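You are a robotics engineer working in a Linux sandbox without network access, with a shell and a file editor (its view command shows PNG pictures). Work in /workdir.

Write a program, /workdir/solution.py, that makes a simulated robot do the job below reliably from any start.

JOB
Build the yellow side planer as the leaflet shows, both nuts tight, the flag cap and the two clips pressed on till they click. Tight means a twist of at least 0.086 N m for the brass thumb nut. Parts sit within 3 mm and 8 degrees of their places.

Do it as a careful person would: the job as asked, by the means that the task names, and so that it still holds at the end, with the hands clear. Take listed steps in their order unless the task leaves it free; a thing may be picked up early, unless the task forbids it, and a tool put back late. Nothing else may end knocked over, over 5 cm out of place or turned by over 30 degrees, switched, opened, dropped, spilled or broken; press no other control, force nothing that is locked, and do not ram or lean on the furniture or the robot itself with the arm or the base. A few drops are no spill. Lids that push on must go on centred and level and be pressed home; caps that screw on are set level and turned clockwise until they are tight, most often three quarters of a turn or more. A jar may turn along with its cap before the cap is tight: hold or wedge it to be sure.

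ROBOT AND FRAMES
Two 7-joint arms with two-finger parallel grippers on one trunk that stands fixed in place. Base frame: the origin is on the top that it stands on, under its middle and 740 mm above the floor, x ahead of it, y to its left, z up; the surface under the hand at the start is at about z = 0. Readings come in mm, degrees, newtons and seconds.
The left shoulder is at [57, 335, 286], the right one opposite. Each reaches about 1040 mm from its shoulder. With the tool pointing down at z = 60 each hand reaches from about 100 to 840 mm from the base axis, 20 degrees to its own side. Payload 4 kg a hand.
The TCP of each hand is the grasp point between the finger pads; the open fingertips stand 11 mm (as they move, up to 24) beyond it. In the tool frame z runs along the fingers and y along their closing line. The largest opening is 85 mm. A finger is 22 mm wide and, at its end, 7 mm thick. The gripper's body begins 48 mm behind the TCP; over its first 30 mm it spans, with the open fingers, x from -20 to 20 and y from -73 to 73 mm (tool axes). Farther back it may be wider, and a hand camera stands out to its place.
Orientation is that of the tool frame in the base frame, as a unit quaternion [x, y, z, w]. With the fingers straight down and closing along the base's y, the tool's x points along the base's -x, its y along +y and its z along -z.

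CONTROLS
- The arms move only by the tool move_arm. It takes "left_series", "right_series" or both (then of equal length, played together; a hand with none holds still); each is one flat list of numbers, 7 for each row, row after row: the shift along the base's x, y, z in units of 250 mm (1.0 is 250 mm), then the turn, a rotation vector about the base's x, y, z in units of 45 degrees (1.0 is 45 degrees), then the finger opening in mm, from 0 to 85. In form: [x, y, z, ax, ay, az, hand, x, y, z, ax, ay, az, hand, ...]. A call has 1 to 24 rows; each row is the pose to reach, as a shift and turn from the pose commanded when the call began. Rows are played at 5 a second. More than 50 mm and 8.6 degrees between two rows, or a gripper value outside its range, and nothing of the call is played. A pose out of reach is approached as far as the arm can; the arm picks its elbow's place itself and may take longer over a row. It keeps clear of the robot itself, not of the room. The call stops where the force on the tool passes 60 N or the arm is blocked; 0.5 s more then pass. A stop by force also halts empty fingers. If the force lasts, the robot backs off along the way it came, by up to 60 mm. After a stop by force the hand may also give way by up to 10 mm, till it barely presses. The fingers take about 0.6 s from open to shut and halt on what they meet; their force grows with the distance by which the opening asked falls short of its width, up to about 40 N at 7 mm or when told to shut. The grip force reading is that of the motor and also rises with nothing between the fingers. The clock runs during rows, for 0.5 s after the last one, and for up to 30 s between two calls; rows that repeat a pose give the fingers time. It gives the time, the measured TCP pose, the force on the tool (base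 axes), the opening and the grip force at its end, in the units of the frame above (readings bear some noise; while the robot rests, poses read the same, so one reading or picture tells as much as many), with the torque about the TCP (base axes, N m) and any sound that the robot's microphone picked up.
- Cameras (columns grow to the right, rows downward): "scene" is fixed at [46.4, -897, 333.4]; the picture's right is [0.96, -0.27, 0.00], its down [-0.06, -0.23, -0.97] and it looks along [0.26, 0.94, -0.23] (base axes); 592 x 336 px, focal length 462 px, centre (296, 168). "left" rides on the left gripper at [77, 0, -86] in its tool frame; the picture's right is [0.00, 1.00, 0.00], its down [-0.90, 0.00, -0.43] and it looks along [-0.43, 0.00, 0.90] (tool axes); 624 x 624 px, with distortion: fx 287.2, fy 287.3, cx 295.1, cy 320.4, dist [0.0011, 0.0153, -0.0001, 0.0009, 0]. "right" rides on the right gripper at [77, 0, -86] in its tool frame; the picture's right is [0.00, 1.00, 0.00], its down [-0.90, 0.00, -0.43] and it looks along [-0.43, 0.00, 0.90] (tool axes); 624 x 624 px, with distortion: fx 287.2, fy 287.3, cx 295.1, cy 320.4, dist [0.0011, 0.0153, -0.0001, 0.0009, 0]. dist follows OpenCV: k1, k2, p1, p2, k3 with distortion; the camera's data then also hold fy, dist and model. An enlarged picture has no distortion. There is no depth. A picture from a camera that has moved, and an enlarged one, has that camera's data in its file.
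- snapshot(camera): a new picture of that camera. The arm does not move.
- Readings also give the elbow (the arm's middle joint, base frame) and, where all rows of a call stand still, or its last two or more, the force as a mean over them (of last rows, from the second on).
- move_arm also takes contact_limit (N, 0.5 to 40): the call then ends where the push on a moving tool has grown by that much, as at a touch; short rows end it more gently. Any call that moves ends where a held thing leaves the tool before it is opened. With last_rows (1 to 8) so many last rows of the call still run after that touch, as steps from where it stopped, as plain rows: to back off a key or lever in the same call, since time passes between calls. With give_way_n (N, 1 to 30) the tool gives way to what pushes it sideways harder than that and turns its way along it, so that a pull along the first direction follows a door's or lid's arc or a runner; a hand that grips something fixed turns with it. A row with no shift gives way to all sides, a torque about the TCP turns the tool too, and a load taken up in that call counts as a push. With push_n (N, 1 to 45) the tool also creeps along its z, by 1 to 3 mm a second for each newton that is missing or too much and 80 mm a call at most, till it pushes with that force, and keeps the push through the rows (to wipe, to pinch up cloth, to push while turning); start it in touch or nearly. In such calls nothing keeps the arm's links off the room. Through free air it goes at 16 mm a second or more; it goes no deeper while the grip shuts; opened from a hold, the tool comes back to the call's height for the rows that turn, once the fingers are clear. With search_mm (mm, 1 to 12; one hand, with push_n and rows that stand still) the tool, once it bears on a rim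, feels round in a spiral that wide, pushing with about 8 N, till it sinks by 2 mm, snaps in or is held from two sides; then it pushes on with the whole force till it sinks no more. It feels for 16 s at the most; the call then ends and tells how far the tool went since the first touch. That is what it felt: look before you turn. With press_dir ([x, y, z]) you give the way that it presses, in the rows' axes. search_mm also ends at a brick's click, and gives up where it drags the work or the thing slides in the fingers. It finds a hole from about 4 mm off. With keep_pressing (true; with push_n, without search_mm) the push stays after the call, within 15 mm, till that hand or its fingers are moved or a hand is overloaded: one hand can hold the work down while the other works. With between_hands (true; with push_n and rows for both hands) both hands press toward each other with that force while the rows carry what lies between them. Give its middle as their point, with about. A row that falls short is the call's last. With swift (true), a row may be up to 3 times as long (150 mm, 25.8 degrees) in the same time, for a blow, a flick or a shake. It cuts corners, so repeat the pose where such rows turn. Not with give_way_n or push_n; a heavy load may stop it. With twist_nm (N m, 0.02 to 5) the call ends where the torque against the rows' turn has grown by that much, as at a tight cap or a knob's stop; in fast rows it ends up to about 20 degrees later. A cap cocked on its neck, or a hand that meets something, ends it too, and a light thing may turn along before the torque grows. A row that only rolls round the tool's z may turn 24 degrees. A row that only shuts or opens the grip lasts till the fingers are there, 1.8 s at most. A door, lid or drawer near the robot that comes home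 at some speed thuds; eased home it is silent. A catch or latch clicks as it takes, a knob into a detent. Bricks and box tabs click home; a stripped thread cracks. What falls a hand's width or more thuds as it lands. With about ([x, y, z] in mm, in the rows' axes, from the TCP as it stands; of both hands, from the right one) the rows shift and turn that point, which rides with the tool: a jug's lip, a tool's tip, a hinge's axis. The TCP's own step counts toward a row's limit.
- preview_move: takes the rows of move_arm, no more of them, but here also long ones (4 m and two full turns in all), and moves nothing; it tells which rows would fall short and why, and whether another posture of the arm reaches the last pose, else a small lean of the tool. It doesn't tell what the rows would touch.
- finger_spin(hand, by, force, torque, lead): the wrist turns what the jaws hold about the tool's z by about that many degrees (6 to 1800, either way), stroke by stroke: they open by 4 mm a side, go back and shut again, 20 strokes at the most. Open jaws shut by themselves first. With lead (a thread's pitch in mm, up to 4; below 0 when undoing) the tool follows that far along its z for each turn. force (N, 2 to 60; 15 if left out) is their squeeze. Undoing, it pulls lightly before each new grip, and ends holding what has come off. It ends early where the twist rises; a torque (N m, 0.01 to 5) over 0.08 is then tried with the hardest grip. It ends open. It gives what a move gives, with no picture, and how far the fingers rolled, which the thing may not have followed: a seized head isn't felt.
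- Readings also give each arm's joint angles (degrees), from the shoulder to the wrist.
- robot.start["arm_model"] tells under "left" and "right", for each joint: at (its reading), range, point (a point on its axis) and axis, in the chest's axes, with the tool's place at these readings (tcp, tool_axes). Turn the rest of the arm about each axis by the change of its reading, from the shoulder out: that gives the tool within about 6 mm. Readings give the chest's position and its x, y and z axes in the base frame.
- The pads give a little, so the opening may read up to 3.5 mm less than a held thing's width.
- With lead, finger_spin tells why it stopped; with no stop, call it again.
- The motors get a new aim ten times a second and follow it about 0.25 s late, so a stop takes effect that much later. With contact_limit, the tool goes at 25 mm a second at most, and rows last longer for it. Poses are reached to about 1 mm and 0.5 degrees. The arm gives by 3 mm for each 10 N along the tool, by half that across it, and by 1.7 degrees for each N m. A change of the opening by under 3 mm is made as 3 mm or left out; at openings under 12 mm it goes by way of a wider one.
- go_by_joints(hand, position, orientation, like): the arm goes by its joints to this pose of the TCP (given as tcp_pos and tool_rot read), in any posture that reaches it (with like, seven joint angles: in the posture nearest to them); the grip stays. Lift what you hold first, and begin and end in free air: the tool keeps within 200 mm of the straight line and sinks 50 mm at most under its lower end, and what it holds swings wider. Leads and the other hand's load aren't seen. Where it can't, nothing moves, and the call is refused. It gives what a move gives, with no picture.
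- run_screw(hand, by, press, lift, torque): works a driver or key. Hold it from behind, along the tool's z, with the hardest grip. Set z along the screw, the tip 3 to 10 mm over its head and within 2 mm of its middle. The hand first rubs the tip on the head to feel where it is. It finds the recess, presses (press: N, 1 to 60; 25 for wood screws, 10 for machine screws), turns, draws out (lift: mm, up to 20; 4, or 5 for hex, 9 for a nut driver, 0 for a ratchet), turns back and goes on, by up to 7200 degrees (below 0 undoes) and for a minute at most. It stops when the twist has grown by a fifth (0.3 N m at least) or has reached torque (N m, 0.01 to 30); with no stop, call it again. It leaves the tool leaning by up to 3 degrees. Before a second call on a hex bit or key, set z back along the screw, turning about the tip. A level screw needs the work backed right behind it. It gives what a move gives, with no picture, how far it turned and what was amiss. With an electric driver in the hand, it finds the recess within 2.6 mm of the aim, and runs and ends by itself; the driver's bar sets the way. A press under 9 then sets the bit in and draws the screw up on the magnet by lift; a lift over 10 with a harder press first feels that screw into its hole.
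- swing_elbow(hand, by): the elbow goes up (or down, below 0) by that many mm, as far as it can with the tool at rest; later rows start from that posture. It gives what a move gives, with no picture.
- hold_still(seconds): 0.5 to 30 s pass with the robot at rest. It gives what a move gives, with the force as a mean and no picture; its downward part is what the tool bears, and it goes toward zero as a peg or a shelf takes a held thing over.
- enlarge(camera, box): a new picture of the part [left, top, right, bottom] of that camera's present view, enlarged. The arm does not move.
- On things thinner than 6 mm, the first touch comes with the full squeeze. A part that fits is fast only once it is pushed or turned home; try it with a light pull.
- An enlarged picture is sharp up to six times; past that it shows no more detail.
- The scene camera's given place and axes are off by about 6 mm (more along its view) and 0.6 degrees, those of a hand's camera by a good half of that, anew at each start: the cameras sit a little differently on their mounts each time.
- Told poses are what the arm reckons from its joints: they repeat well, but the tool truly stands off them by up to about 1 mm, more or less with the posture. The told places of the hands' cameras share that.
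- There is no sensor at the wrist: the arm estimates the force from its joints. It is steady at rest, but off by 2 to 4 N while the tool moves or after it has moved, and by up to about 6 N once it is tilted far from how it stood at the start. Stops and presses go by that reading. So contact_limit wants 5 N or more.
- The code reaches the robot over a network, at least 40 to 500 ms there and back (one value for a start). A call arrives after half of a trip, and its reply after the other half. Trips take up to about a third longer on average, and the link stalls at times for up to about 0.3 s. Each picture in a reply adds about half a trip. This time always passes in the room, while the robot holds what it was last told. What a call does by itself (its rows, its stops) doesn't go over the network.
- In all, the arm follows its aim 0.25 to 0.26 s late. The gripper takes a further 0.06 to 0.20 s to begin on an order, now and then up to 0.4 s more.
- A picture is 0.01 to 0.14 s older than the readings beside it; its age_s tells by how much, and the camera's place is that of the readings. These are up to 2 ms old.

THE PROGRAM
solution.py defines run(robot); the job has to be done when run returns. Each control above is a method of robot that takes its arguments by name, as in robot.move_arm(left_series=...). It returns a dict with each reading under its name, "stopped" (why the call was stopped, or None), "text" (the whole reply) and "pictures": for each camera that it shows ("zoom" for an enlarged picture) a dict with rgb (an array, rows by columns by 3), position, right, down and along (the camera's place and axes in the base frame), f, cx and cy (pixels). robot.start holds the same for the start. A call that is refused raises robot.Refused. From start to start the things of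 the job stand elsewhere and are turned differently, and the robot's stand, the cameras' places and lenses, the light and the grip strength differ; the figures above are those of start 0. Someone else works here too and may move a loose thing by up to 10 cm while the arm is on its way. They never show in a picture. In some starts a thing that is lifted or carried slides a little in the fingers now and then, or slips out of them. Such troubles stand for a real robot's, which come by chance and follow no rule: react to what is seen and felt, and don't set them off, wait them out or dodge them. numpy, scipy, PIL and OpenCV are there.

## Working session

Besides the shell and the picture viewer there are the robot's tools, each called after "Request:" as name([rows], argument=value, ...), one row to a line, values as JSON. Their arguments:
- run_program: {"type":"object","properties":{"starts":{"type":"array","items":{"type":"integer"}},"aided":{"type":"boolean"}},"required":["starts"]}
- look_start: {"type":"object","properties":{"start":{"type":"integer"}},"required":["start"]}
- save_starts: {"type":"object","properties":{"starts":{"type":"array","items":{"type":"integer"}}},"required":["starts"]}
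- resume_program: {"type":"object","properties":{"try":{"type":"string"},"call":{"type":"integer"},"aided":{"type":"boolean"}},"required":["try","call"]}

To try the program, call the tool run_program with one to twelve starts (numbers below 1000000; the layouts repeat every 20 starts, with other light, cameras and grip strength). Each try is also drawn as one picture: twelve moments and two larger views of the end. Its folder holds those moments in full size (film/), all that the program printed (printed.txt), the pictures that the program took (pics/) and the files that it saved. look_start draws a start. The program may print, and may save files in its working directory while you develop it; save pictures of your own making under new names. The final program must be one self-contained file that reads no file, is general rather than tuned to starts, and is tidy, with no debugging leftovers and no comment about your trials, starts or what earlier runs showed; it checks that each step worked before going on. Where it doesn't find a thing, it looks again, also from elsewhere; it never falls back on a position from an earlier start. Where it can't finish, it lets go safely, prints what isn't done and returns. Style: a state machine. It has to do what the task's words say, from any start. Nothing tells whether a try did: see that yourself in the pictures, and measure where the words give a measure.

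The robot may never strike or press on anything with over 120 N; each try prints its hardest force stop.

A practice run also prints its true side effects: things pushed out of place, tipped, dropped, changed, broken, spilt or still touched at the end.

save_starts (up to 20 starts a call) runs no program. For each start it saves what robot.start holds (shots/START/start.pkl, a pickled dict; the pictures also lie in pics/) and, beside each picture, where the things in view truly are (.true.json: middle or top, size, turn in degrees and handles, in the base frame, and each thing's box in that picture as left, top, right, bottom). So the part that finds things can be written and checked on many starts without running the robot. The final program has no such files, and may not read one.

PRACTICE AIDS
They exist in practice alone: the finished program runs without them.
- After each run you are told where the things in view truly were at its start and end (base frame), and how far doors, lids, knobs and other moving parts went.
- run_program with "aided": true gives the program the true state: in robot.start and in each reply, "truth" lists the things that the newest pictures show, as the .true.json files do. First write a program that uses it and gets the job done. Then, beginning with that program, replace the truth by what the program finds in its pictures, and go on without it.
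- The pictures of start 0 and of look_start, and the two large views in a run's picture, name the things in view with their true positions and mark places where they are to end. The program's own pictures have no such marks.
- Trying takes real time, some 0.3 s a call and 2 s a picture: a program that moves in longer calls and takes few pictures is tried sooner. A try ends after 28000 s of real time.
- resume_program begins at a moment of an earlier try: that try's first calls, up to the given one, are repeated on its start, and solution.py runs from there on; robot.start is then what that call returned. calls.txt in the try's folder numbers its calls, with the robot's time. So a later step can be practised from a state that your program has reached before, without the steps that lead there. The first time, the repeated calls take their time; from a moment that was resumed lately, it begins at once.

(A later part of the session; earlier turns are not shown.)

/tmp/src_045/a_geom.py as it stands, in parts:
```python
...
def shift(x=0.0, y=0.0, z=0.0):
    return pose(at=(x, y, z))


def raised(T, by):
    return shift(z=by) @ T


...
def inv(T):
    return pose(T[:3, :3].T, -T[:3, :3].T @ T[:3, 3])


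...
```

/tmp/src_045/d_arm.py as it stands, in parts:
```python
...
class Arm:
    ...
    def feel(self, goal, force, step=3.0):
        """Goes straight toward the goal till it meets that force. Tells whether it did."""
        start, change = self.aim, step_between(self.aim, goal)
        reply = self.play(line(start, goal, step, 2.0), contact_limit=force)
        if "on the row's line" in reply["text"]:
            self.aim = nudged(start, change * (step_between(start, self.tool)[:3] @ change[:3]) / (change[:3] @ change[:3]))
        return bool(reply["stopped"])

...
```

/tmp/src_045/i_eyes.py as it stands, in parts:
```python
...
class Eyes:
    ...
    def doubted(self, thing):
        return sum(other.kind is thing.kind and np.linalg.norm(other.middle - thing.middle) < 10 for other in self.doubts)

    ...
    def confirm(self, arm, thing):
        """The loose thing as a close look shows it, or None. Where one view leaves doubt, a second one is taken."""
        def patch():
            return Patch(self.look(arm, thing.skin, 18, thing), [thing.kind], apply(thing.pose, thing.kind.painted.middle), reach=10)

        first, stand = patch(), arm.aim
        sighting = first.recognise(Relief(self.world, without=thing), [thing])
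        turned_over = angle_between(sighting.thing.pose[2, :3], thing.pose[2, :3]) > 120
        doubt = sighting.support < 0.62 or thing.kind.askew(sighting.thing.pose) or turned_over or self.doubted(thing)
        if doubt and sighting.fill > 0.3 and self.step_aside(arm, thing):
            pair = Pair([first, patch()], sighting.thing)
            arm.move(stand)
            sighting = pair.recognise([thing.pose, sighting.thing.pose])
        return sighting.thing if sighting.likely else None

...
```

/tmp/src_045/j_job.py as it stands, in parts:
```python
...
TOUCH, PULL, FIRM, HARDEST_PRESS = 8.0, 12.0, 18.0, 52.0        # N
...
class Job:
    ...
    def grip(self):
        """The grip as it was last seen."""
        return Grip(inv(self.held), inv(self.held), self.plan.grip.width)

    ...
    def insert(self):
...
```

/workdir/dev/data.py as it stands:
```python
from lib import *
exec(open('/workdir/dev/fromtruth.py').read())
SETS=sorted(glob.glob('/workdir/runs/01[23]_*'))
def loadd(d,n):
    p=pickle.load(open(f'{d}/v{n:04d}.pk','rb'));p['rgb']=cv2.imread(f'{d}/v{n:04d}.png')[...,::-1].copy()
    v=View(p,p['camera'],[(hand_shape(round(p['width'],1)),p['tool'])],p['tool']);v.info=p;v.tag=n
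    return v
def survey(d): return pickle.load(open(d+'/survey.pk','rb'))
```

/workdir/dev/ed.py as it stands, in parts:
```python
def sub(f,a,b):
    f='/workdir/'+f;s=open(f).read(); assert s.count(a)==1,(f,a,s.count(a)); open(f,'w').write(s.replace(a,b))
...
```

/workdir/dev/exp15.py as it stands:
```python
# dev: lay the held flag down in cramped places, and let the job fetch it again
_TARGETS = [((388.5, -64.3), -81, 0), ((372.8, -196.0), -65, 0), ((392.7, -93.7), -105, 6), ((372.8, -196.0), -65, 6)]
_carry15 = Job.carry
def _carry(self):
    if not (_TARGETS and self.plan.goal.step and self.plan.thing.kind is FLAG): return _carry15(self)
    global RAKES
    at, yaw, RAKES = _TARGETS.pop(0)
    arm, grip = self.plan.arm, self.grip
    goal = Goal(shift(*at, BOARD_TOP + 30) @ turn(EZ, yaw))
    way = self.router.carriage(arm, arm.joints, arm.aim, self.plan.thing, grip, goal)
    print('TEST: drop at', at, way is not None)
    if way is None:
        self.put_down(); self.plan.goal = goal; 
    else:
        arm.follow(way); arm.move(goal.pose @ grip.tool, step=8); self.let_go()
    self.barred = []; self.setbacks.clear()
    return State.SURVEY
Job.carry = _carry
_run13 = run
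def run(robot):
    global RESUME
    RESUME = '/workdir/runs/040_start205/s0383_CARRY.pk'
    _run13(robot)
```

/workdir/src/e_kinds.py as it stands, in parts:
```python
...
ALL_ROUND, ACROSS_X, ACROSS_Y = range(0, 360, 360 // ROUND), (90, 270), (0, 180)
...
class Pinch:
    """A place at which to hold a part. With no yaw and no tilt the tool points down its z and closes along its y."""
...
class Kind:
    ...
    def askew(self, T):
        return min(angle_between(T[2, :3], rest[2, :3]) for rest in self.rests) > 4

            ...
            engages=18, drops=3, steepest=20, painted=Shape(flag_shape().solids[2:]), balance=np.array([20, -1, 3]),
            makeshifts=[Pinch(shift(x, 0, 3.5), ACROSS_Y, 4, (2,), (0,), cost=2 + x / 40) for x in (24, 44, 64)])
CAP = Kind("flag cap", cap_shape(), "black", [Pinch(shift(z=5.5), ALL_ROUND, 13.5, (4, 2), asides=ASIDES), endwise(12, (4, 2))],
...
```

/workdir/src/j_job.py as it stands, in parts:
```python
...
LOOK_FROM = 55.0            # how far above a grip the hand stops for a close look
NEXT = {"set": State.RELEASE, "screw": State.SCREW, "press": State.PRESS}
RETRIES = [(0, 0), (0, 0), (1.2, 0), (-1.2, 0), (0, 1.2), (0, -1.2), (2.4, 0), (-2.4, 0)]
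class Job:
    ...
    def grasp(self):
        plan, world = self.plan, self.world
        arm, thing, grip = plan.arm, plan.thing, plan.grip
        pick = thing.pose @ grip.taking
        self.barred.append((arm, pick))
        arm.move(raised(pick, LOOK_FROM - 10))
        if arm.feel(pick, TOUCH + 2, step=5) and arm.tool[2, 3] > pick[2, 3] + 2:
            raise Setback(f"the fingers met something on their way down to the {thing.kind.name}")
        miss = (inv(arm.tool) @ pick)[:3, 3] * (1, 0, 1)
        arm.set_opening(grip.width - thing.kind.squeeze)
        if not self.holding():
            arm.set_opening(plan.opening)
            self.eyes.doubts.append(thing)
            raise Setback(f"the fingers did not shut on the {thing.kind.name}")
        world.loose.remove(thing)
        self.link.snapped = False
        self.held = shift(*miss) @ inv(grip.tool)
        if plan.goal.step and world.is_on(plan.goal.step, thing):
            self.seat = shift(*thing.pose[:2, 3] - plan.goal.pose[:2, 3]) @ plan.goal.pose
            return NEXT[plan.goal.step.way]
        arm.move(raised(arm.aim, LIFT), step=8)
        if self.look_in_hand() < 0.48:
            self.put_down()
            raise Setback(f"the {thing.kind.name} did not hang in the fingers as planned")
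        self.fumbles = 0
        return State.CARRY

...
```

```bash
cd /workdir; grep -n "TEST\|== \|^[A-Z_]*: \|confirm\|id#.*flag\[\|inhand" runs/046_start205/log.txt | cut -c1-190 | head -70
```

```text
1:TEST: drop at (388.5, -64.3) True
12:   id#394 flag[ 384.1 -119.7   25.7] up[ 0. -0.  1.] s0.88 f0.94 v1.00 w2.18 0.5s
18:== flag[ 384.1 -119.7   25.7] up[ 0. -0.  1.] r c3.8 lean 3/0 w4/9 g2.6 VIA [366.  322.2  18. ] up[0. 0. 1.]  2s
23:   confirm#402 flag[ 384.3 -118.8   25.6] up[ 0. -0.  1.] s0.89 f0.82 v0.14 w1.55 UNSURE d[-0.   0.9 -0.1  0.1 -0.   0.2]
24:APPROACH: the flag is not where it was seen
31:   id#408 flag[ 384.1 -120.    25.7] up[ 0. -0.  1.] s0.87 f0.94 v1.00 w2.17 0.5s
35:   id#413 flag[ 383.1 -118.6   25.7] up[ 0.1 -0.   1. ] s0.85 f0.93 v1.00 w2.16 0.5s
40:   id#420 flag[ 381.9 -118.2   25.4] up[ 0. -0.  1.] s0.85 f0.93 v1.00 w2.15 0.5s
43:   id#424 flag[ 384.4 -119.3   25.5] up[ 0. -0.  1.] s0.91 f0.93 v1.00 w2.19 0.6s
46:   id#428 flag[ 383.6 -118.4   25.6] up[ 0. -0.  1.] s0.94 f0.94 v1.00 w2.25 0.6s
49:   id#432 flag[ 382.4 -119.    25.2] up[0. 0. 1.] s0.86 f0.92 v1.00 w2.15 0.6s
52:   id#436 flag[ 383.3 -118.8   25.7] up[ 0.1 -0.   1. ] s0.89 f0.91 v1.00 w2.17 0.5s
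59:== flag[ 383.6 -118.4   25.6] up[ 0. -0.  1.] r c3.8 lean 3/0 w4/9 g2.6 VIA [366.  322.2  18. ] up[0. 0. 1.]  1s
67:   confirm#449 flag[ 384.4 -118.5   25.1] up[ 0. -0.  1.] s0.88 f0.66 v1.00 w2.08 d[ 0.9  0.  -0.   0.4 -0.2  0. ]
74:GRASP: the fingers did not shut on the flag
81:   id#459 flag[ 383.2 -119.8   25.5] up[ 0. -0.  1.] s0.86 f0.93 v1.00 w2.17 0.5s
85:   id#464 flag[ 382.7 -119.1   25.8] up[ 0. -0.  1.] s0.88 f0.93 v1.00 w2.18 0.6s
90:   id#471 flag[ 381.4 -118.3   25.4] up[ 0. -0.  1.] s0.84 f0.93 v1.00 w2.14 0.5s
93:   id#475 flag[ 383.5 -118.7   25.5] up[ 0. -0.  1.] s0.91 f0.93 v1.00 w2.19 0.5s
96:   id#479 flag[ 383.2 -118.5   25.7] up[ 0. -0.  1.] s0.95 f0.94 v1.00 w2.26 0.6s
99:   id#483 flag[ 381.8 -118.7   25.2] up[ 0. -0.  1.] s0.86 f0.92 v1.00 w2.14 0.6s
102:   id#487 flag[ 382.3 -119.1   25.8] up[ 0. -0.  1.] s0.89 f0.91 v1.00 w2.17 0.5s
109:== flag[ 383.2 -118.5   25.7] up[ 0. -0.  1.] r c3.8 lean 3/0 w4/12 g3.1 VIA [421.5 333.1  18. ] up[0. 0. 1.]  1s
117:   confirm#500 flag[ 383.6 -119.    23.6] up[ 0.1 -0.   1. ] s0.77 f0.86 v1.00 w1.74 d[ 0.8 -0.6 -2.4 -0.6 -1.2 -0.1]
119:== flag[ 383.6 -119.    23.6] up[ 0.1 -0.   1. ] r c4.3 lean 4/0 w4/16 g3.6 VIA [421.5 333.1  18. ] up[0. 0. 1.]  2s
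125:   confirm#505 flag[ 383.5 -119.1   23.9] up[ 0.1 -0.   1. ] s0.79 f0.71 v1.00 w1.84 d[-0.3 -0.1  0.1 -0.2  0.1  0.2]
132:   inhand#510 d[ 0.2 -0.1 -0.4  0.2 -0.1 -0.1] s0.89 n174 w4.0 0.1s
137:   inhand#513 d[ 0.1 -0.  -0.4  0.   0.2 -0. ] s0.92 n170 w4.0 0.1s
144:== flag[403.1 279.6  22.2] up[0. 0. 1.] l c0.6 lean 0/0 w16/28 g0.2   0s
151:   confirm#523 flag[403.1 280.1  21.5] up[-0.  0.  1.] s0.90 f0.05 v1.00 w1.09 UNSURE d[ 0.8  0.3 -0.2  0.5 -0.1 -0.8]
158:   inhand#528 d[ 0.1  0.  -0.2 -0.1 -0.4 -0.1] s0.95 n334 w16.1 0.1s
159:TEST: drop at (372.8, -196.0) True
173:   id#543 flag[ 380.7 -251.2   26.4] up[ 0.  -0.1  1. ] s0.94 f0.94 v1.00 w2.26 0.5s
176:== flag[ 380.7 -251.2   26.4] up[ 0.  -0.1  1. ] r c4.1 lean 5/0 w4/16 g3.1 VIA [392.3 335.1  18. ] up[0. 0. 1.]  1s
181:   confirm#547 flag[ 381.2 -251.4   26. ] up[ 0. -0.  1.] s0.89 f0.87 v0.15 w1.67 UNSURE d[ 0.8 -0.1 -0.4  0.4 -1.8 -0.1]
182:APPROACH: the flag is not where it was seen
192:   id#557 flag[ 380.6 -251.4   26.7] up[ 0.  -0.1  1. ] s0.93 f0.93 v1.00 w2.26 0.5s
197:   id#564 flag[ 378.8 -251.4   27.2] up[ 0.  -0.1  1. ] s0.87 f0.93 v1.00 w2.16 0.5s
200:   id#568 flag[ 380.8 -251.7   26.2] up[ 0. -0.  1.] s0.89 f0.94 v1.00 w2.21 0.5s
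203:   id#572 flag[ 381.  -251.6   26.3] up[ 0.  -0.1  1. ] s0.90 f0.94 v1.00 w2.20 0.5s
206:   id#576 flag[ 379.7 -251.5   29.5] up[-0. -0.  1.] s0.73 f0.93 v1.00 w1.97 0.5s
209:   id#580 flag[ 380.8 -251.4   26.6] up[ 0.  -0.1  1. ] s0.93 f0.93 v1.00 w2.24 0.6s
214:   id#587 flag[ 379.5 -250.9   25.5] up[ 0.  -0.1  1. ] s0.96 f0.91 v1.00 w2.23 0.5s
217:== flag[ 380.6 -251.4   26.7] up[ 0.  -0.1  1. ] r c4.0 lean 5/0 w4/16 g3.1 VIA [392.3 335.1  18. ] up[0. 0. 1.]  1s
225:   confirm#594 flag[ 380.7 -251.3   25.9] up[ 0. -0.  1.] s0.93 f0.86 v1.00 w2.26 d[ 0.3  0.2 -0.4  0.7 -1.4 -0.1]
232:GRASP: the fingers did not shut on the flag
242:   id#608 flag[ 379.3 -252.3   26.5] up[ 0.  -0.1  1. ] s0.94 f0.94 v1.00 w2.27 0.5s
247:   id#615 flag[ 377.5 -252.    27.5] up[ 0.1 -0.1  1. ] s0.88 f0.92 v1.00 w2.16 0.5s
250:   id#619 flag[ 379.2 -253.    26.7] up[ 0.  -0.1  1. ] s0.84 f0.93 v1.00 w2.16 0.5s
253:   id#623 flag[ 379.3 -252.3   26.4] up[ 0.  -0.1  1. ] s0.89 f0.94 v1.00 w2.17 0.5s
256:   id#627 flag[ 378.  -252.8   26. ] up[ 0. -0.  1.] s0.82 f0.91 v1.00 w2.10 0.5s
259:   id#631 flag[ 378.8 -252.5   26.4] up[ 0.  -0.1  1. ] s0.92 f0.93 v1.00 w2.22 0.5s
264:   id#638 flag[ 377.6 -251.8   25.5] up[ 0.  -0.1  1. ] s0.95 f0.92 v1.00 w2.22 0.6s
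267:== flag[ 379.3 -252.3   26.5] up[ 0.  -0.1  1. ] r c4.3 lean 5/0 w4/16 g3.6 VIA [392.3 335.1  18. ] up[0. 0. 1.]  1s
275:   confirm#645 flag[ 379.3 -252.8   23.7] up[ 0.1 -0.1  1. ] s0.76 f0.93 v1.00 w1.93 d[ 0.4 -0.5 -3.6 -0.4 -2.  -0.1]
282:   inhand#650 d[-0.  -0.  -0.2  0.1 -0.7  0.1] s0.86 n169 w4.0 0.1s
287:   inhand#653 d[ 0.1 -0.1 -0.   0.  -0.1 -0. ] s0.87 n169 w4.0 0.1s
294:== flag[403.1 279.6  22.2] up[0. 0. 1.] l c0.5 lean 0/0 w16/28 g0.2   0s
301:   confirm#663 flag[402.7 280.1  21.5] up[-0.  0.  1.] s0.88 f0.18 v1.00 w1.24 UNSURE d[-0.3  0.6 -0.2  0.5  0.1 -0.1]
308:   inhand#668 d[ 0.2  0.   0.1 -0.2 -0.6  0.2] s0.96 n333 w16.1 0.1s
309:TEST: drop at (392.7, -93.7) True
322:   id#682 flag[ 360.2 -140.2   22. ] up[-0. -0.  1.] s0.89 f0.90 v1.00 w2.15 0.4s
325:== NO PLAN flag 4s
326:== RAKE None 0s
327:== flag[ 360.2 -140.2   22. ] up[-0. -0.  1.] r c4.3 lean 1/0 w4/16 g3.1 VIA [421.5 333.1  18. ] up[0. 0. 1.]  1s
332:   confirm#686 flag[ 360.8 -139.5   21.3] up[-0. -0.  1.] s0.94 f0.47 v1.00 w1.70 d[ 0.6  0.7 -0.2  0.4 -0.2  0. ]
334:== NO PLAN flag 3s
335:== RAKE None 0s
336:== NO PLAN flag 3s
337:CHOOSE: the flag lies where no hand can take it
```

```bash
cd /workdir; sed -n 67,74p runs/046_start205/log.txt | cut -c1-170; sed -n 225,232p runs/046_start205/log.txt | cut -c1-170; sed -n 338,420p runs/046_start205/log.txt | grep -v "go_by\|^\[" | cut -c1-170 | grep -A9 "confirm" | head -30; python3 dev/m.py 500 3 046_start205:402,449,523,547,682,686; cat src/h_see.py
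```

```text
   confirm#449 flag[ 384.4 -118.5   25.1] up[ 0. -0.  1.] s0.88 f0.66 v1.00 w2.08 d[ 0.9  0.  -0.   0.4 -0.2  0. ]
[GRASP #449 t1250]
  #450 t1252 move_a1 r  p[397.3 -85.5  90.5] F[ 0.4 -0.7  0.9] M[0.33, -0.02, 0.05] w8.7 g0.1  
  #451 t1254 move_a9 r {'contact_limit': 10.0} p[397.6 -85.6  45.9] F[ 0.5 -0.8  1.4] M[0.28, 0.0, -0.18] w8.7 g0.1  
   feel#451 free d[ 0.2 -0.4 -0.2  0.3  0.3  0. ] F[ 0.5 -0.8  1.4]
  #452 t1255 move_a1 r  p[397.6 -85.5  47. ] F[ 1.1 -0.9  2.7] M[0.18, 0.21, -0.15] w0.0 g32.8  
  #453 t1256 move_a1 r  p[397.3 -85.5  45.9] F[ 1.  -0.3  1.6] M[0.22, 0.15, -0.04] w9.9 g0.0  
GRASP: the fingers did not shut on the flag
   confirm#594 flag[ 380.7 -251.3   25.9] up[ 0. -0.  1.] s0.93 f0.86 v1.00 w2.26 d[ 0.3  0.2 -0.4  0.7 -1.4 -0.1]
[GRASP #594 t1708]
  #595 t1710 move_a1 r  p[ 393.4 -233.3   92.4] F[-0.4  0.6  1. ] M[0.02, -0.17, 0.12] w15.5 g0.0  
  #596 t1712 move_a9 r {'contact_limit': 10.0} p[ 393.  -233.2   46.7] F[-0.4 -1.7  0.8] M[0.41, -0.17, 0.03] w15.5 g0.1  
   feel#596 free d[-0.1 -0.  -0.4 -0.  -0.1  0.2] F[-0.4 -1.7  0.8]
  #597 t1713 move_a1 r  p[ 393.4 -233.1   48.1] F[ 0.7 -0.9  2.9] M[0.32, -0.16, 0.02] w0.0 g34.7  
  #598 t1714 move_a1 r  p[ 393.4 -233.    46.8] F[-0.4 -1.8  0.9] M[0.33, -0.3, -0.03] w16.1 g0.1  
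GRASP: the fingers did not shut on the flag
   confirm#733 flag[ 360.9 -139.9   21.3] up[-0. -0.  1.] s0.82 f0.50 v1.00 w1.86 d[-0.2  0.7 -0.2  0.1 -0.2  0.3]
  #734 t2177 move_a1 r  p[ 380.6 -135.5   88.5] F[ 0.8 -0.6 -0.4] M[0.33, 0.17, 0.2] w15.5 g0.1  
  #735 t2179 move_a9 r {'contact_limit': 10.0} p[ 380.8 -135.    43.7] F[ 1.  -0.9  0.5] M[0.46, 0.08, 0.16] w15.5 g0.1  
   feel#735 free d[-0.2  0.5 -0.2 -0.1  0.  -0.1] F[ 1.  -0.9  0.5]
  #736 t2180 move_a1 r  p[ 381.5 -134.9   45.4] F[ 0.3 -1.   2.7] M[0.43, 0.0, 0.07] w0.0 g33.2  
  #737 t2181 move_a1 r  p[ 380.7 -135.8   44.1] F[ 1.2 -1.6 -0.5] M[0.49, 0.13, 0.11] w16.1 g0.0  
GRASP: the fingers did not shut on the flag
  #738 t2183 move_a5 r  p[ 381.  -135.8  216.5] F[ 0.5 -1.3  0.2] M[0.38, 0.05, 0.07] w16.1 g0.1  
   base#741 d[-0.3 -1.4 -0.6 -0.1 -0.  -0. ] s0.96/0.96 n399
   id#743 flag[ 360.1 -140.9   21.9] up[-0. -0.  1.] s0.81 f0.93 v1.00 w2.10 0.4s


# ---------------------------------------------------------------- recognising parts

def covered(view, screens, grown):
    image = np.zeros(view.size[::-1], bool)
    for shape, T in screens:
        image |= view.mask(shape, T, grown)
    return image


def blanks(view, colour):
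    """The view's screens, less those on which a part of that colour would show as it lies on them."""
    grounds = [BOARD] + [kind.shape for kind in (HULL, COVER, TOW_ARM, TAIL_BRACKET) if HUES[kind.colour] != HUES[colour]]
    grounds += [FLAG.shape] if colour == CAP.colour else []
    return [(shape, T) for shape, T in view.screens if shape not in grounds]


def look_alikes(kind):
    return [other for other in PARTS if HUES[other.colour] == HUES[kind.colour]]


@dataclass(eq=False)
class Sighting:
    thing: Thing
    support: float      # by the edges
    fill: float         # the share of its silhouette that has its hue
    seen: float         # the share of its upper half that nothing hides
    worth: float        # against rivals for the same patch

    @property
    def likely(self):
        return self.support > 0.5 and self.seen > 0.4 and self.worth > 1.0

    @property
    def sure(self):
        return self.likely and self.fill > 0.3 and self.seen > 0.6 and self.worth > 1.25

    @property
    def firm(self):
        return self.sure and self.support > 0.6 and self.worth > 1.65


class Patch:
    """What a view shows in one hue, within reach (mm) of a point."""

    SPILL = 0.25        # what a silhouette loses for a pixel of another hue

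    def __init__(self, view, kinds, near, reach):
        self.view, self.kinds, self.near, self.reach = view, kinds, near, reach
        self.size = max(kind.painted.size for kind in kinds)
        self.coarse = view.shrunk(view.pixel_size(near) / min(self.size / 45, min(k.painted.size for k in kinds) / 18))
        self.gain = self.coarse.likeness(kinds[0].colour) - self.SPILL
        self.gain[covered(self.coarse, blanks(view, kinds[0].colour), 0.5)] = 0.0

    def laid(self, kind, T, level):
        """The pose with that turn in which the part lies on the level and shows at the patch's point."""
        T = raised(T, level - kind.shape.lowest(T))
        middle = apply(T, kind.painted.middle)
        return shift(*self.view.at_height(self.view.project(self.near)[0], middle[2]) - middle) @ T

    def align(self, kind, T):
        """How much of the hue the part's silhouette takes in at best, and its pose, shifted level to there."""
        view, middle = self.coarse, apply(T, kind.painted.middle)
        mask = view.mask(kind.painted, T).astype(np.uint8)
        left, top, width, height = cv2.boundingRect(mask)
        if not width:
            return -np.inf, T
        gains = cv2.matchTemplate(self.gain, np.float32(mask[top:top + height, left:left + width]), cv2.TM_CCORR)
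        pixels = np.indices(gains.shape)[::-1].transpose(1, 2, 0) - (left, top) + view.project(middle)[0]
        gains[np.linalg.norm(pixels - view.project(self.near)[0], axis=2) * view.pixel_size(self.near) > self.reach] = -np.inf
        best = np.unravel_index(gains.argmax(), gains.shape)
        return float(gains[best]), shift(*view.at_height(pixels[best], middle[2]) - middle) @ T

    def ways_to_lie(self, kind, rest, relief):
        """The few poses, with their gains, in which the part in that rest fits the patch best."""
        levels = relief.levels(self.near, self.reach + self.size / 2)
        step = min(15, 750 / kind.shape.size)
        yaws = np.arange(0, 360 / kind.symmetry if abs(rest[2, 2]) > 0.5 else 360, step)
        found = []
        for _, T in unlike([self.align(kind, self.laid(kind, turn(EZ, yaw) @ rest, levels[0])) for yaw in yaws]):
            for level in levels:
                way = self.align(kind, self.laid(kind, T, level))
                for by in np.array([1.0, 0.6, 0.3]) * step:
                    rested = relief.settle(kind, way[1], level)
                    way = max((self.align(kind, nudged(rested, np.r_[0, 0, 0, EZ * by * k])) for k in (0, -1, 1)), key=lambda way: way[0])
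                found.append(way)
        return unlike(found)

    def judge(self, kind, T, scale, oddness=0.0):
        """The sighting of a part that is fitted to the view's edges from that pose."""
        play = 1 + kind.shape.size / 25
        sigma = (2 * play, 2 * play) + ((1.5, 4, 4) if kind.askew(T) else (0.4, 0.5, 0.5)) + (8,)
        return self.rate(kind, fit_shape(kind.shape, T, [self.view], sigma, play, kind.plain), scale, oddness)

    def rate(self, kind, fit, scale, oddness):
        mask = self.coarse.mask(kind.painted, fit.pose) & (self.gain != 0)
        gain, area = self.gain[mask].sum(), max(1, mask.sum())
        shade = self.coarse.colours[kind.colour][mask].sum() / max(1.0, gain + self.SPILL * area)
        worth = fit.support + gain / scale + 0.4 * shade - oddness - 0.25 * self.wrong_end(kind, fit.pose)
        paint = apply(fit.pose, kind.painted.skin())
        seen = self.view.sees(paint[paint[:, 2] >= paint[:, 2].mean()]).mean()
        return Sighting(Thing(kind, kind.usual(fit.pose)), fit.support, gain / area + self.SPILL, seen, worth)

    def wrong_end(self, kind, T):
        """From 0 to 1: how clearly the picture shows a bore in the closed end, or none in the open one."""
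        facing = unit(self.view.eye - T[:3, 3]) @ T[:3, 2]
        if not kind.bored or abs(facing) < 0.4:
            return 0.0
        rings = [apply(T, ring(0, 0, kind.shape.top if facing > 0 else 0, radius)) for radius in (1.0, 1.8, 2.3, 2.7, 4.7)]
        *middle, around = sample(self.view.tones, self.view.project(rings)[0])[..., 0]
        dark = float(np.clip((np.percentile(around, 20) - np.percentile(middle, 15) - 0.2) / 0.35, 0, 1))       # its floor may be lit
        return dark if facing > 0 else 1 - dark

    def scale(self, kind, T):
        """The gain of a silhouette that is full of the hue."""
        return (1 - self.SPILL) * max(1, self.coarse.mask(kind.painted, T).sum())

    def recognise(self, relief, guesses=()):
        """The best sighting of a part that lies on the relief, or hangs at the pose of one of the guesses."""
        ways = [(gain, kind, T, 0.03 * rank) for kind in self.kinds for rank, rest in enumerate(kind.rests)
                for gain, T in self.ways_to_lie(kind, rest, relief)]
        most, kind, T, _ = max(ways, key=lambda way: way[0])
        scale = self.scale(kind, T)
        sightings = [self.judge(guess.kind, guess.pose, scale, -0.06) for guess in guesses]
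        for gain, kind, T, oddness in ways:
            if gain >= most - 0.3 * scale:
                sighting = self.judge(kind, T, scale, oddness)
                rested = Thing(kind, relief.settle(kind, sighting.thing.pose, kind.shape.lowest(sighting.thing.pose)))
                sighting.worth -= 0.015 * min(20.0, np.linalg.norm(rested.skin - sighting.thing.skin, axis=1).mean())
                sightings.append(sighting)
        return max(sightings, key=lambda sighting: sighting.worth)


class Pair:
    """Patches of one part in views from two places. They tell its depth, so it is found however it leans."""

    def __init__(self, patches, thing):
        self.patches, self.kind, self.near = patches, thing.kind, apply(thing.pose, thing.kind.painted.middle)
        self.scales = [patch.scale(thing.kind, thing.pose) for patch in patches]

    def align(self, T):
        """The gain of the part in that turn, and its pose, shifted to where its best places in both views meet."""
        total, across, pulls = 0.0, np.zeros((3, 3)), np.zeros(3)
        for patch, scale in zip(self.patches, self.scales):
            gain, aligned = patch.align(self.kind, T)
            point = apply(aligned, self.kind.painted.middle)
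            ray = unit(point - patch.view.eye)
            flat = np.eye(3) - 0.999 * np.outer(ray, ray)
            total, across, pulls = total + gain / scale, across + flat, pulls + flat @ point
        return total, shift(*np.linalg.solve(across, pulls) - apply(T, self.kind.painted.middle)) @ T

    def climb(self, T):
        """The pose, near that one, in which the part's silhouettes fit best."""
        for by in np.array([12, 12, 6, 3]) * min(1.0, 70 / self.kind.shape.size):
            middle = shift(*apply(T, self.kind.painted.middle))
            tries = [nudged(middle, np.r_[0, 0, 0, axis]) @ inv(middle) @ T for axis in by * np.r_[np.zeros((1, 3)), np.eye(3), -np.eye(3)]]
            T = max(map(self.align, tries), key=lambda way: way[0])[1]
        return T

    def judge(self, T, sigma, oddness):
        kind = self.kind
        fit = fit_shape(kind.shape, T, [patch.view for patch in self.patches], sigma, 1 + kind.shape.size / 25, kind.plain)
        sightings = [patch.rate(kind, fit, scale, oddness) for patch, scale in zip(self.patches, self.scales)]
        best = max(sightings, key=lambda sighting: sighting.seen)
        best.worth = np.mean([sighting.worth for sighting in sightings])
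        return best

    def recognise(self, guesses):
        """The best sighting, from the guessed poses or, of a small part, from any turn."""
        kind, free = self.kind, (3, 3, 4, 8, 8, 8)
        ups = [point for z in np.linspace(-1, 1, 9) for point in ring(0, 0, np.sin(z * np.pi / 2), np.cos(z * np.pi / 2), int(16.5 - 15 * z * z))]
        turns = [pose(swing(EZ, up)) @ turn(EZ, spin) for up in ups for spin in range(0, 360 // kind.symmetry, 30)]
        ways = [self.align(shift(*self.near) @ T @ shift(*-kind.painted.middle)) for T in turns if kind.shape.size < 90]
        sightings = [self.judge(T, (2, 2, 0.4, 0.5, 0.5, 6), -0.08) for T in guesses if not kind.askew(T)]
        sightings += [self.judge(start, free, -0.04) for T in guesses for start in (T, self.climb(T))]
        sightings += [self.judge(self.climb(T), free, 0.0) for _, T in unlike([(gain, kind.usual(T)) for gain, T in ways], 6)]
        if kind.symmetry == ROUND:      # its silhouette tells little of how it is turned
            middle = shift(*max(sightings, key=lambda sighting: sighting.worth).thing.middle)
            sightings += [self.judge(middle @ T @ shift(*-kind.shape.middle), free, 0.0) for T in turns]
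        return max(sightings, key=lambda sighting: sighting.worth)


def unlike(ways, count=4):
    """The best of some (gain, pose) pairs, leaving out those that are much like a better one."""
    kept = []
    for gain, T in sorted(ways, key=lambda way: -way[0]):
        steps = [step_between(T, other) for _, other in kept]
        if len(kept) < count and all(abs(step[2]) > 4 or np.linalg.norm(step[3:]) > 35 for step in steps):
            kept.append((gain, T))
    return kept[ WARN:0@0.015] global loadsave.cpp:275 findDecoder imread_('/workdir/runs/046_start205/v0449.png'): can't open/read file: check file path/integrity
Traceback (most recent call last):
  File "/workdir/dev/m.py", line 9, in <module>
    if not o: im=(255*(im/255.)**.6).astype('u1')
                       ~~^~~~~
TypeError: unsupported operand type(s) for /: 'NoneType' and 'float'
```

View /workdir/v/m.jpg

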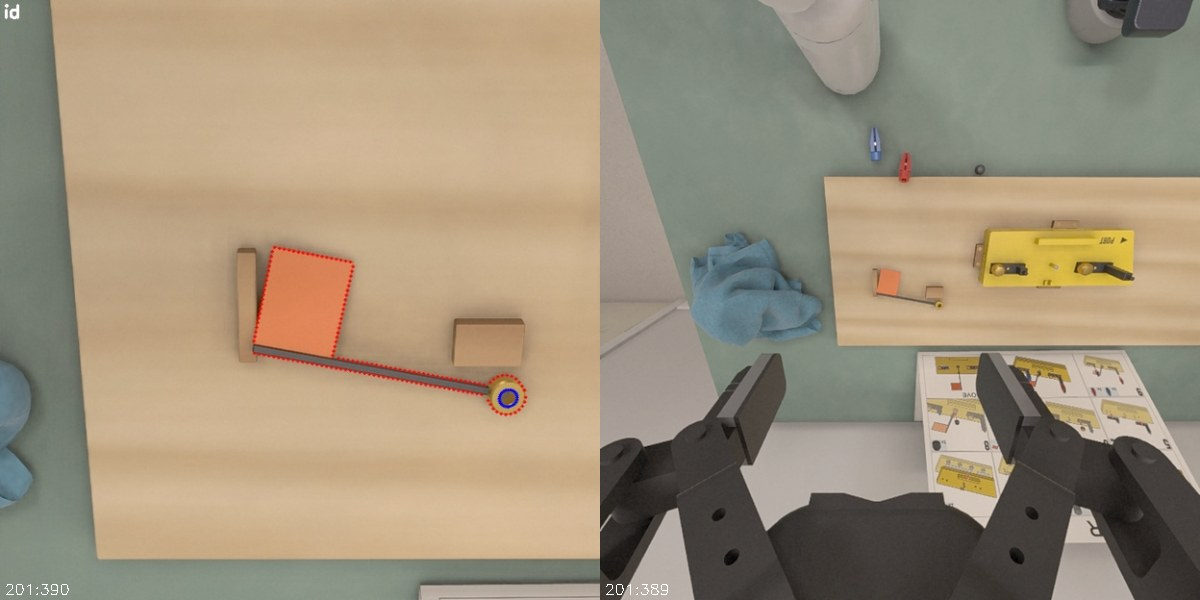

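```bash
cd /workdir; ls runs/046_start205 | grep -i "^v0[4567]\|^o" | tr '\n' ' ' | cut -c1-1500; cat dev/m.py; grep -n "def likeness" -B32 -A25 src/c_fit.py src/d_arm.py src/a_geom.py | cut -d- -f3- | head -110
```

```text
o0392_base.jpg o0394_id.jpg o0402_pre.jpg o0406_base.jpg o0408_id.jpg o0413_id.jpg o0420_id.jpg o0424_id.jpg o0428_id.jpg o0432_id.jpg o0436_id.jpg o0448_pre.jpg o0457_base.jpg o0459_id.jpg o0464_id.jpg o0471_id.jpg o0475_id.jpg o0479_id.jpg o0483_id.jpg o0487_id.jpg o0499_pre.jpg o0504_pre.jpg o0510_hand.jpg o0513_hand.jpg o0523_pre.jpg o0528_hand.jpg o0537_base.jpg o0543_id.jpg o0547_pre.jpg o0551_base.jpg o0557_id.jpg o0564_id.jpg o0568_id.jpg o0572_id.jpg o0576_id.jpg o0580_id.jpg o0587_id.jpg o0593_pre.jpg o0602_base.jpg o0608_id.jpg o0615_id.jpg o0619_id.jpg o0623_id.jpg o0627_id.jpg o0631_id.jpg o0638_id.jpg o0644_pre.jpg o0650_hand.jpg o0653_hand.jpg o0663_pre.jpg o0668_hand.jpg o0676_base.jpg o0682_id.jpg o0686_pre.jpg o0690_base.jpg o0696_id.jpg o0703_id.jpg o0707_id.jpg o0711_id.jpg o0715_id.jpg o0719_id.jpg o0726_id.jpg o0732_pre.jpg o0741_base.jpg o0743_id.jpg o0748_id.jpg o0755_id.jpg o0759_id.jpg o0763_id.jpg o0767_id.jpg o0771_id.jpg o0778_id.jpg o0784_pre.jpg o0793_base.jpg o0799_id.jpg o0806_id.jpg o0810_id.jpg o0814_id.jpg o0818_id.jpg o0822_id.jpg o0835_pre.jpg o0840_base.jpg o0845_id.jpg o0852_id.jpg o0856_id.jpg o0860_id.jpg o0864_id.jpg o0868_id.jpg o0880_pre.jpg o0889_base.jpg o0895_id.jpg o0902_id.jpg o0906_id.jpg o0910_id.jpg o0914_id.jpg o0918_id.jpg o0925_id.jpg o0931_pre.jpg o0936_base.jpg o0938_id.jpg o0943_id.jpg o0950_id.jpg o0954_id.jpg o0958_id.jpg o0962_id.jpg o0966_id.jpg o0978_pre.jpg o0987_base.jpg o0993_id.jpg o1000_id.jpg o1004_id.jpg o
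import sys,glob,cv2,numpy as np
# dev/m.py size cols run:n,n,n run:n ...   (overlay if there is one, else the plain view); r suffix = raw
size,cols=int(sys.argv[1]),int(sys.argv[2]);ims=[]
for a in sys.argv[3:]:
    r,ns=a.split(':');d=glob.glob(f'/workdir/runs/{r}')[0]
    for n in ns.split(','):
        raw=n.endswith('r');n=int(n.rstrip('r'));o=[] if raw else sorted(glob.glob(f'{d}/o{n:04d}_*'))
        im=cv2.imread(o[0] if o else f'{d}/v{n:04d}.png')
        if not o: im=(255*(im/255.)**.6).astype('u1')
        im=cv2.resize(im,(size,size),interpolation=cv2.INTER_AREA);cv2.putText(im,f'{d.split("start")[-1]}:{n}',(4,size-6),0,.5,(255,255,255),1);ims.append(im)
while len(ims)%cols: ims.append(ims[0]*0)
cv2.imwrite('/workdir/v/m.jpg',np.vstack([np.hstack(ims[k:k+cols]) for k in range(0,len(ims),cols)]),[1,88])
        self.wood = wood

    def shrunk(self, scale):
        size = np.round(self.size * min(scale, 1.0)).astype(int)
        cx, cy = (self.centre + 0.5) * size / self.size - 0.5
        rgb = cv2.resize(self.picture["rgb"], size, interpolation=cv2.INTER_AREA)
        return View(dict(rgb=rgb, f=self.f * size[0] / self.size[0], cx=cx, cy=cy), self.camera, self.screens, self.tool, self.wood)

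    def within(self, frame):
        """The same view in another frame."""
        back = inv(frame)
        return View(self.picture, back @ self.camera, [(shape, back @ T) for shape, T in self.screens], back @ self.tool, self.wood)

    def smooth(self):
        return cv2.GaussianBlur(self.picture["rgb"].astype(np.float32), (0, 0), 0.9)

    def tones(self):
        logs = np.log(self.smooth + 4)
        return np.dstack([logs.mean(axis=2), logs[..., 0] - logs[..., 1], logs[..., 2] - logs[..., 1]])

    def colours(self):
        """For each colour, how likely each pixel is to be of it."""
        odds = {}
        for colour, (mean, spread) in TONES.items():
            away = np.square((self.tones - np.float32(self.wood + mean)) / np.float32(spread)) @ np.ones(3, np.float32)
            odds[colour] = (1 + away / 8) ** -5.5 / float(np.prod(spread))
        total = sum(odds.values())
        return {colour: odds[colour] / total for colour in TONES}

src/c_fit.py:69:    def likeness(self, colour):
        return sum(self.colours[tone] for tone in HUES[colour])

    @property
    def eye(self):
        return self.camera[:3, 3]

    def project(self, points):
        local = (np.asarray(points, float) - self.eye) @ self.camera[:3, :3]
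        depth = np.maximum(local[..., 2], 1.0)
        return self.centre + self.f * local[..., :2] / depth[..., None], depth

    def at_height(self, pixels, z):
        flat = (np.asarray(pixels, float) - self.centre) / self.f
        rays = np.concatenate([flat, np.ones_like(flat[..., :1])], axis=-1) @ self.camera[:3, :3].T
        return self.eye + rays * ((z - self.eye[2]) / np.minimum(rays[..., 2], -1e-3))[..., None]

    def pixel_size(self, point):
        return float(self.project(point)[1] / self.f)

    def sees(self, points):
        pixels = self.project(points)[0]
        seen = np.all((pixels >= 2) & (pixels <= self.size - 3), axis=1)
        for shape, T in self.screens:
            seen &= ~shape.hides(T, self.eye, points, 0.5)
        return seen
```

```bash
cd /workdir; python3 dev/m.py 420 3 046_start205:402,523,523r,547,686,686r; grep -n "^TONES" -A18 src/c_fit.py
```

```text
5:TONES = {       # logarithms of brightness, red over green and blue over green, against the board's wood; and their spreads
6-    "wood": ((-0.1, 0.01, 0.0), (0.25, 0.04, 0.05)),
7-    "rim": ((-0.3, -0.15, 0.1), (0.3, 0.09, 0.05)),
8-    "mat": ((-0.45, -0.32, 0.2), (0.3, 0.04, 0.04)),
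9-    "teal": ((-0.7, -0.62, 0.47), (0.4, 0.1, 0.09)),
10-    "white": ((0.35, -0.15, 0.27), (0.2, 0.04, 0.04)),
11-    "grey": ((-0.35, -0.17, 0.3), (0.22, 0.05, 0.05)),
12-    "black": ((-1.05, -0.13, 0.27), (0.3, 0.06, 0.07)),
13-    "yellow": ((-0.3, 0.01, -1.18), (0.25, 0.05, 0.18)),
14-    "glossy yellow": ((-0.1, 0.0, -0.83), (0.18, 0.035, 0.14)),
15-    "brass": ((-0.3, 0.08, -0.58), (0.45, 0.12, 0.17)),
16-    "orange": ((-0.42, 0.63, -0.5), (0.25, 0.08, 0.1)),
17-    "red": ((-0.65, 0.82, 0.2), (0.45, 0.28, 0.1)),
18-    "blue": ((-0.45, -0.46, 0.72), (0.45, 0.16, 0.15))}
19-HUES = {colour: (colour,) for colour in TONES} | {      # the tones that count for a colour
20-    "grey": ("grey", "black"), "black": ("grey", "black"), "yellow": ("yellow", "glossy yellow", "brass")}
21-USUAL_WOOD = np.array([4.9, 0.24, -0.38])
22-EDGE_FLOOR = 0.012      # the contrast from which a step in a picture counts as an edge
23-EDGE_DOUBT = 4.0        # neighbouring edge points err together, so each counts for less
```

View /workdir/v/m.jpg

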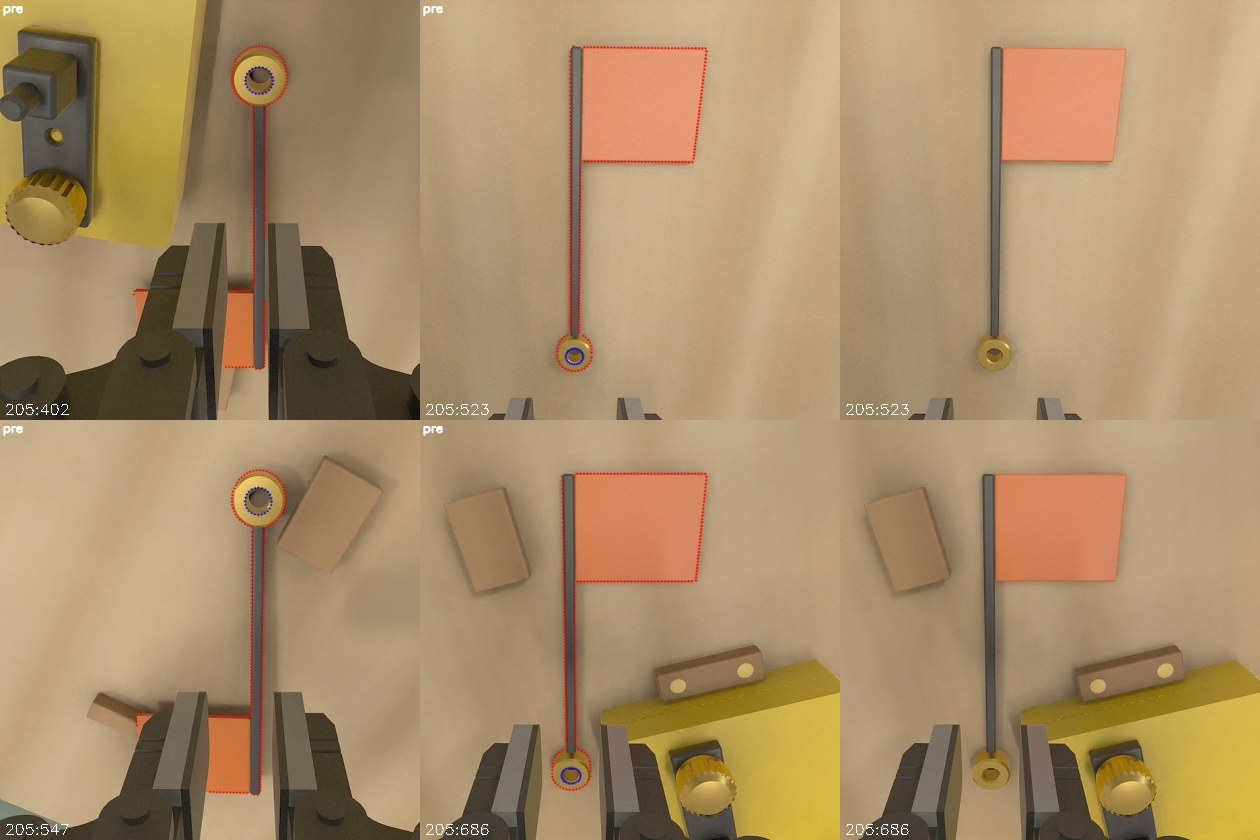

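```bash
cd /workdir; grep -h "confirm#.* flag\[" runs/03[5-9]*/log.txt runs/04[05]*/log.txt | sed 's/.* f\([0-9.]*\) v.*/\1/' | sort | head -12 | tr '\n' ' '; echo; for k in "red clip" "blue clip" "thumb nut" "slug" "long foam" "short foam" "cover" "tow arm" "tail brack" "flag cap"; do echo -n "$k: "; grep -h "confirm#[0-9]* $k" runs/03[5-9]*/log.txt runs/04[05]*/log.txt | grep " s0.[789]\| s1" | sed 's/.* f\([0-9.]*\) v.*/\1/' | sort | head -8 | tr '\n' ' '; echo; done
cat > /tmp/t2.py <<'EOF'
import sys; sys.path.insert(0,'/workdir/dev')
from rp import *
rows=[]
for d in sorted(glob.glob('/workdir/runs/04[056]*')):
    for l in open(d+'/log.txt'):
        m=re.match(r'\s+(confirm|id)#(\d+) flag\[.* s(\S+) f(\S+) v(\S+)',l)
        if m and float(m[3])>.8 and float(m[5])>.9 and os.path.exists(f'{d}/v{int(m[2]):04d}.png'):
            v=loadd(d,int(m[2])); v.wood=v.info['wood']; t=v.tones-v.wood
            k=cv2.erode(np.uint8((t[...,1]>.3)&(t[...,2]<-.1)),np.ones((7,7)))>0
            if k.sum()>200: rows.append((float(m[4]),d[-12:],m[1],m[2],np.percentile(t[k],[5,50,95],axis=0).T.ravel()))
rows.sort(key=lambda r:r[0])
for r in rows[:12]+rows[-3:]: print(*r)
EOF
python3 /tmp/t2.py
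```

```text
0.44 0.54 0.62 0.65 0.70 0.72 0.73 0.73 0.74 0.76 0.76 0.76 
red clip: 0.70 0.70 0.72 0.81 0.85 0.85 0.88 0.88 
blue clip: 0.79 0.83 0.83 0.83 0.84 0.85 0.85 0.85 
thumb nut: 0.76 0.77 0.77 0.77 0.77 0.78 0.78 0.78 
slug: 0.31 0.46 0.50 0.51 0.51 0.51 0.51 0.51 
long foam: 0.44 0.48 0.55 0.56 0.59 0.60 0.64 0.67 
short foam: 0.48 0.56 0.58 0.60 0.68 0.69 0.74 0.75 
cover: 0.89 0.94 0.97 0.98 0.98 0.98 0.98 0.98 
tow arm: 0.68 0.71 0.73 0.74 0.78 0.78 0.79 0.80 
tail brack: 0.85 0.86 0.87 0.87 0.88 0.88 0.88 0.88 
flag cap: 0.48 0.57 0.69 0.70 0.71 0.71 0.73 0.74 
0.18 046_start205 confirm 663 [-0.16 -0.09 -0.05  0.52  0.54  0.57 -0.19 -0.14 -0.12]
0.47 046_start205 confirm 686 [-0.24 -0.14 -0.08  0.53  0.55  0.59 -0.25 -0.16 -0.12]
0.62 045_start214 confirm 366 [-0.13 -0.09 -0.07  0.49  0.5   0.53 -0.22 -0.15 -0.12]
0.66 046_start205 id 966 [-0.09 -0.05 -0.02  0.52  0.54  0.56 -0.21 -0.15 -0.12]
0.7 046_start205 id 719 [-0.17 -0.12 -0.09  0.52  0.54  0.57 -0.22 -0.16 -0.12]
0.74 046_start205 id 771 [-0.26 -0.21 -0.19  0.53  0.55  0.57 -0.22 -0.17 -0.12]
0.75 046_start205 id 822 [-0.3  -0.25 -0.23  0.52  0.55  0.58 -0.23 -0.16 -0.12]
0.75 046_start205 id 1016 [-0.29 -0.24 -0.21  0.53  0.55  0.58 -0.23 -0.16 -0.12]
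0.76 045_start218 confirm 329 [-0.29 -0.26 -0.22  0.52  0.54  0.57 -0.23 -0.17 -0.13]
0.76 046_start205 id 868 [-0.34 -0.29 -0.26  0.53  0.55  0.58 -0.23 -0.17 -0.12]
0.76 046_start205 id 918 [-0.38 -0.34 -0.31  0.53  0.55  0.58 -0.23 -0.17 -0.12]
0.77 045_start223 confirm 338 [-0.23 -0.18 -0.14  0.52  0.55  0.58 -0.26 -0.19 -0.13]
0.94 046_start205 id 608 [-0.45 -0.43 -0.4   0.64  0.65  0.67 -0.59 -0.55 -0.51]
0.94 046_start205 id 623 [-0.37 -0.34 -0.31  0.63  0.64  0.66 -0.54 -0.5  -0.45]
0.95 040_start210 id 33 [-0.63 -0.58 -0.53  0.63  0.65  0.67 -0.61 -0.56 -0.51]
```

```bash
cd /workdir; python3 - <<'EOF'
import sys; sys.path.insert(0,'dev')
from ed import *
sub('src/c_fit.py','''    "red": ((-0.65''','''    "glossy orange": ((-0.2, 0.54, -0.2), (0.2, 0.05, 0.08)),
    "red": ((-0.65''')
sub('src/c_fit.py','''"black": ("grey", "black"), "yellow": ("yellow", "glossy yellow", "brass")}''','''"black": ("grey", "black"),
    "yellow": ("yellow", "glossy yellow", "brass"), "orange": ("orange", "glossy orange")}''')
sub('src/e_kinds.py','Pinch(shift(x, 0, 3.5), ACROSS_Y, 4, (2,)','Pinch(shift(x, 0, 4.5), ACROSS_Y, 4, (2,)')
sub('src/i_eyes.py','''        doubt = sighting.support < 0.62 or thing.kind.askew(sighting.thing.pose) or turned_over or self.doubted(thing)
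''','''        poor = sighting.support < 0.62 or sighting.seen < 0.45
        doubt = poor or thing.kind.askew(sighting.thing.pose) or turned_over or self.doubted(thing)
''')
sub('src/j_job.py','''        miss = (inv(arm.tool) @ pick)''','''        if grip.width < THIN:
            arm.feel(raised(pick, -THIN), TOUCH - 2)
        miss = (inv(arm.tool) @ pick)''')
sub('src/j_job.py','''NEXT = {''','''THIN = 6.0                  # what is thinner is taken with the fingertips on the ground
NEXT = {''')
EOF
grep -n "def feel" -A16 src/d_arm.py; grep -n "def set_opening" -A8 src/d_arm.py; grep -h "seen\b" /dev/null; grep -h "confirm#" runs/03[5-9]*/log.txt runs/04[05]*/log.txt | sed 's/.* v\([0-9.]*\) w.*/\1/' | sort | head -12 | tr '\n' ' '
python3 - <<'EOF'
import re
s=open('/workdir/dev/exp15.py').read()
s=s.replace("[((388.5, -64.3), -81, 0), ((372.8, -196.0), -65, 0), ((392.7, -93.7), -105, 6), ((372.8, -196.0), -65, 6)]","[((392.7, -93.7), -105, 6), ((388.5, -64.3), -81, 0), ((372.8, -196.0), -65, 6), ((415, -195), -100, 6)]")
open('/workdir/dev/exp15.py','w').write(s)
EOF
python3 dev/build.py debug dbg2 exp15
```

```text
175:    def feel(self, goal, force, step=3.0):
176-        """Goes straight toward the goal till it meets that force. Tells whether it did."""
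177-        start, change = self.aim, step_between(self.aim, goal)
178-        reply = self.play(line(start, goal, step, 2.0), contact_limit=force)
179-        if "on the row's line" in reply["text"]:
180-            self.aim = nudged(start, change * (step_between(start, self.tool)[:3] @ change[:3]) / (change[:3] @ change[:3]))
181-        return bool(reply["stopped"])
182-
183-    def search(self):
184-        """Feels round, from a rim that a held part bears on, till the part sinks."""
185-        if not self.play([self.aim], push_n=12, search_mm=4, press_dir=[0, 0, -1])["stopped"]:
186-            self.go_by_joints(self.tool, self.joints)       # takes the load off
187-
188-    def stir(self, force):
189-        """Moves in a small level circle, bearing down a little, so that a held part slips off an edge."""
190-        start = self.aim
191-        self.play([shift(*point) @ start for point in np.vstack([ring(0, 0, -1, 1.6, 12), -EZ])], contact_limit=force)
194:    def set_opening(self, opening):
195-        self.play([self.aim], [float(np.clip(opening, 0, 85))])
196-
197-    def go_by_joints(self, goal, joints):
198-        """Goes to the goal in that posture. Where that is refused it goes by halves, and may end close by."""
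199-        share = 1.0
200-        for _ in range(14):
201-            between = self.joints + share * (joints - self.joints)
202-            tool = goal if share == 1 else self.chain.forward(between)[0]
0.00 0.00 0.00 0.00 0.00 0.00 0.00 0.00 0.00 0.00 0.27 0.47 2784 lines
```

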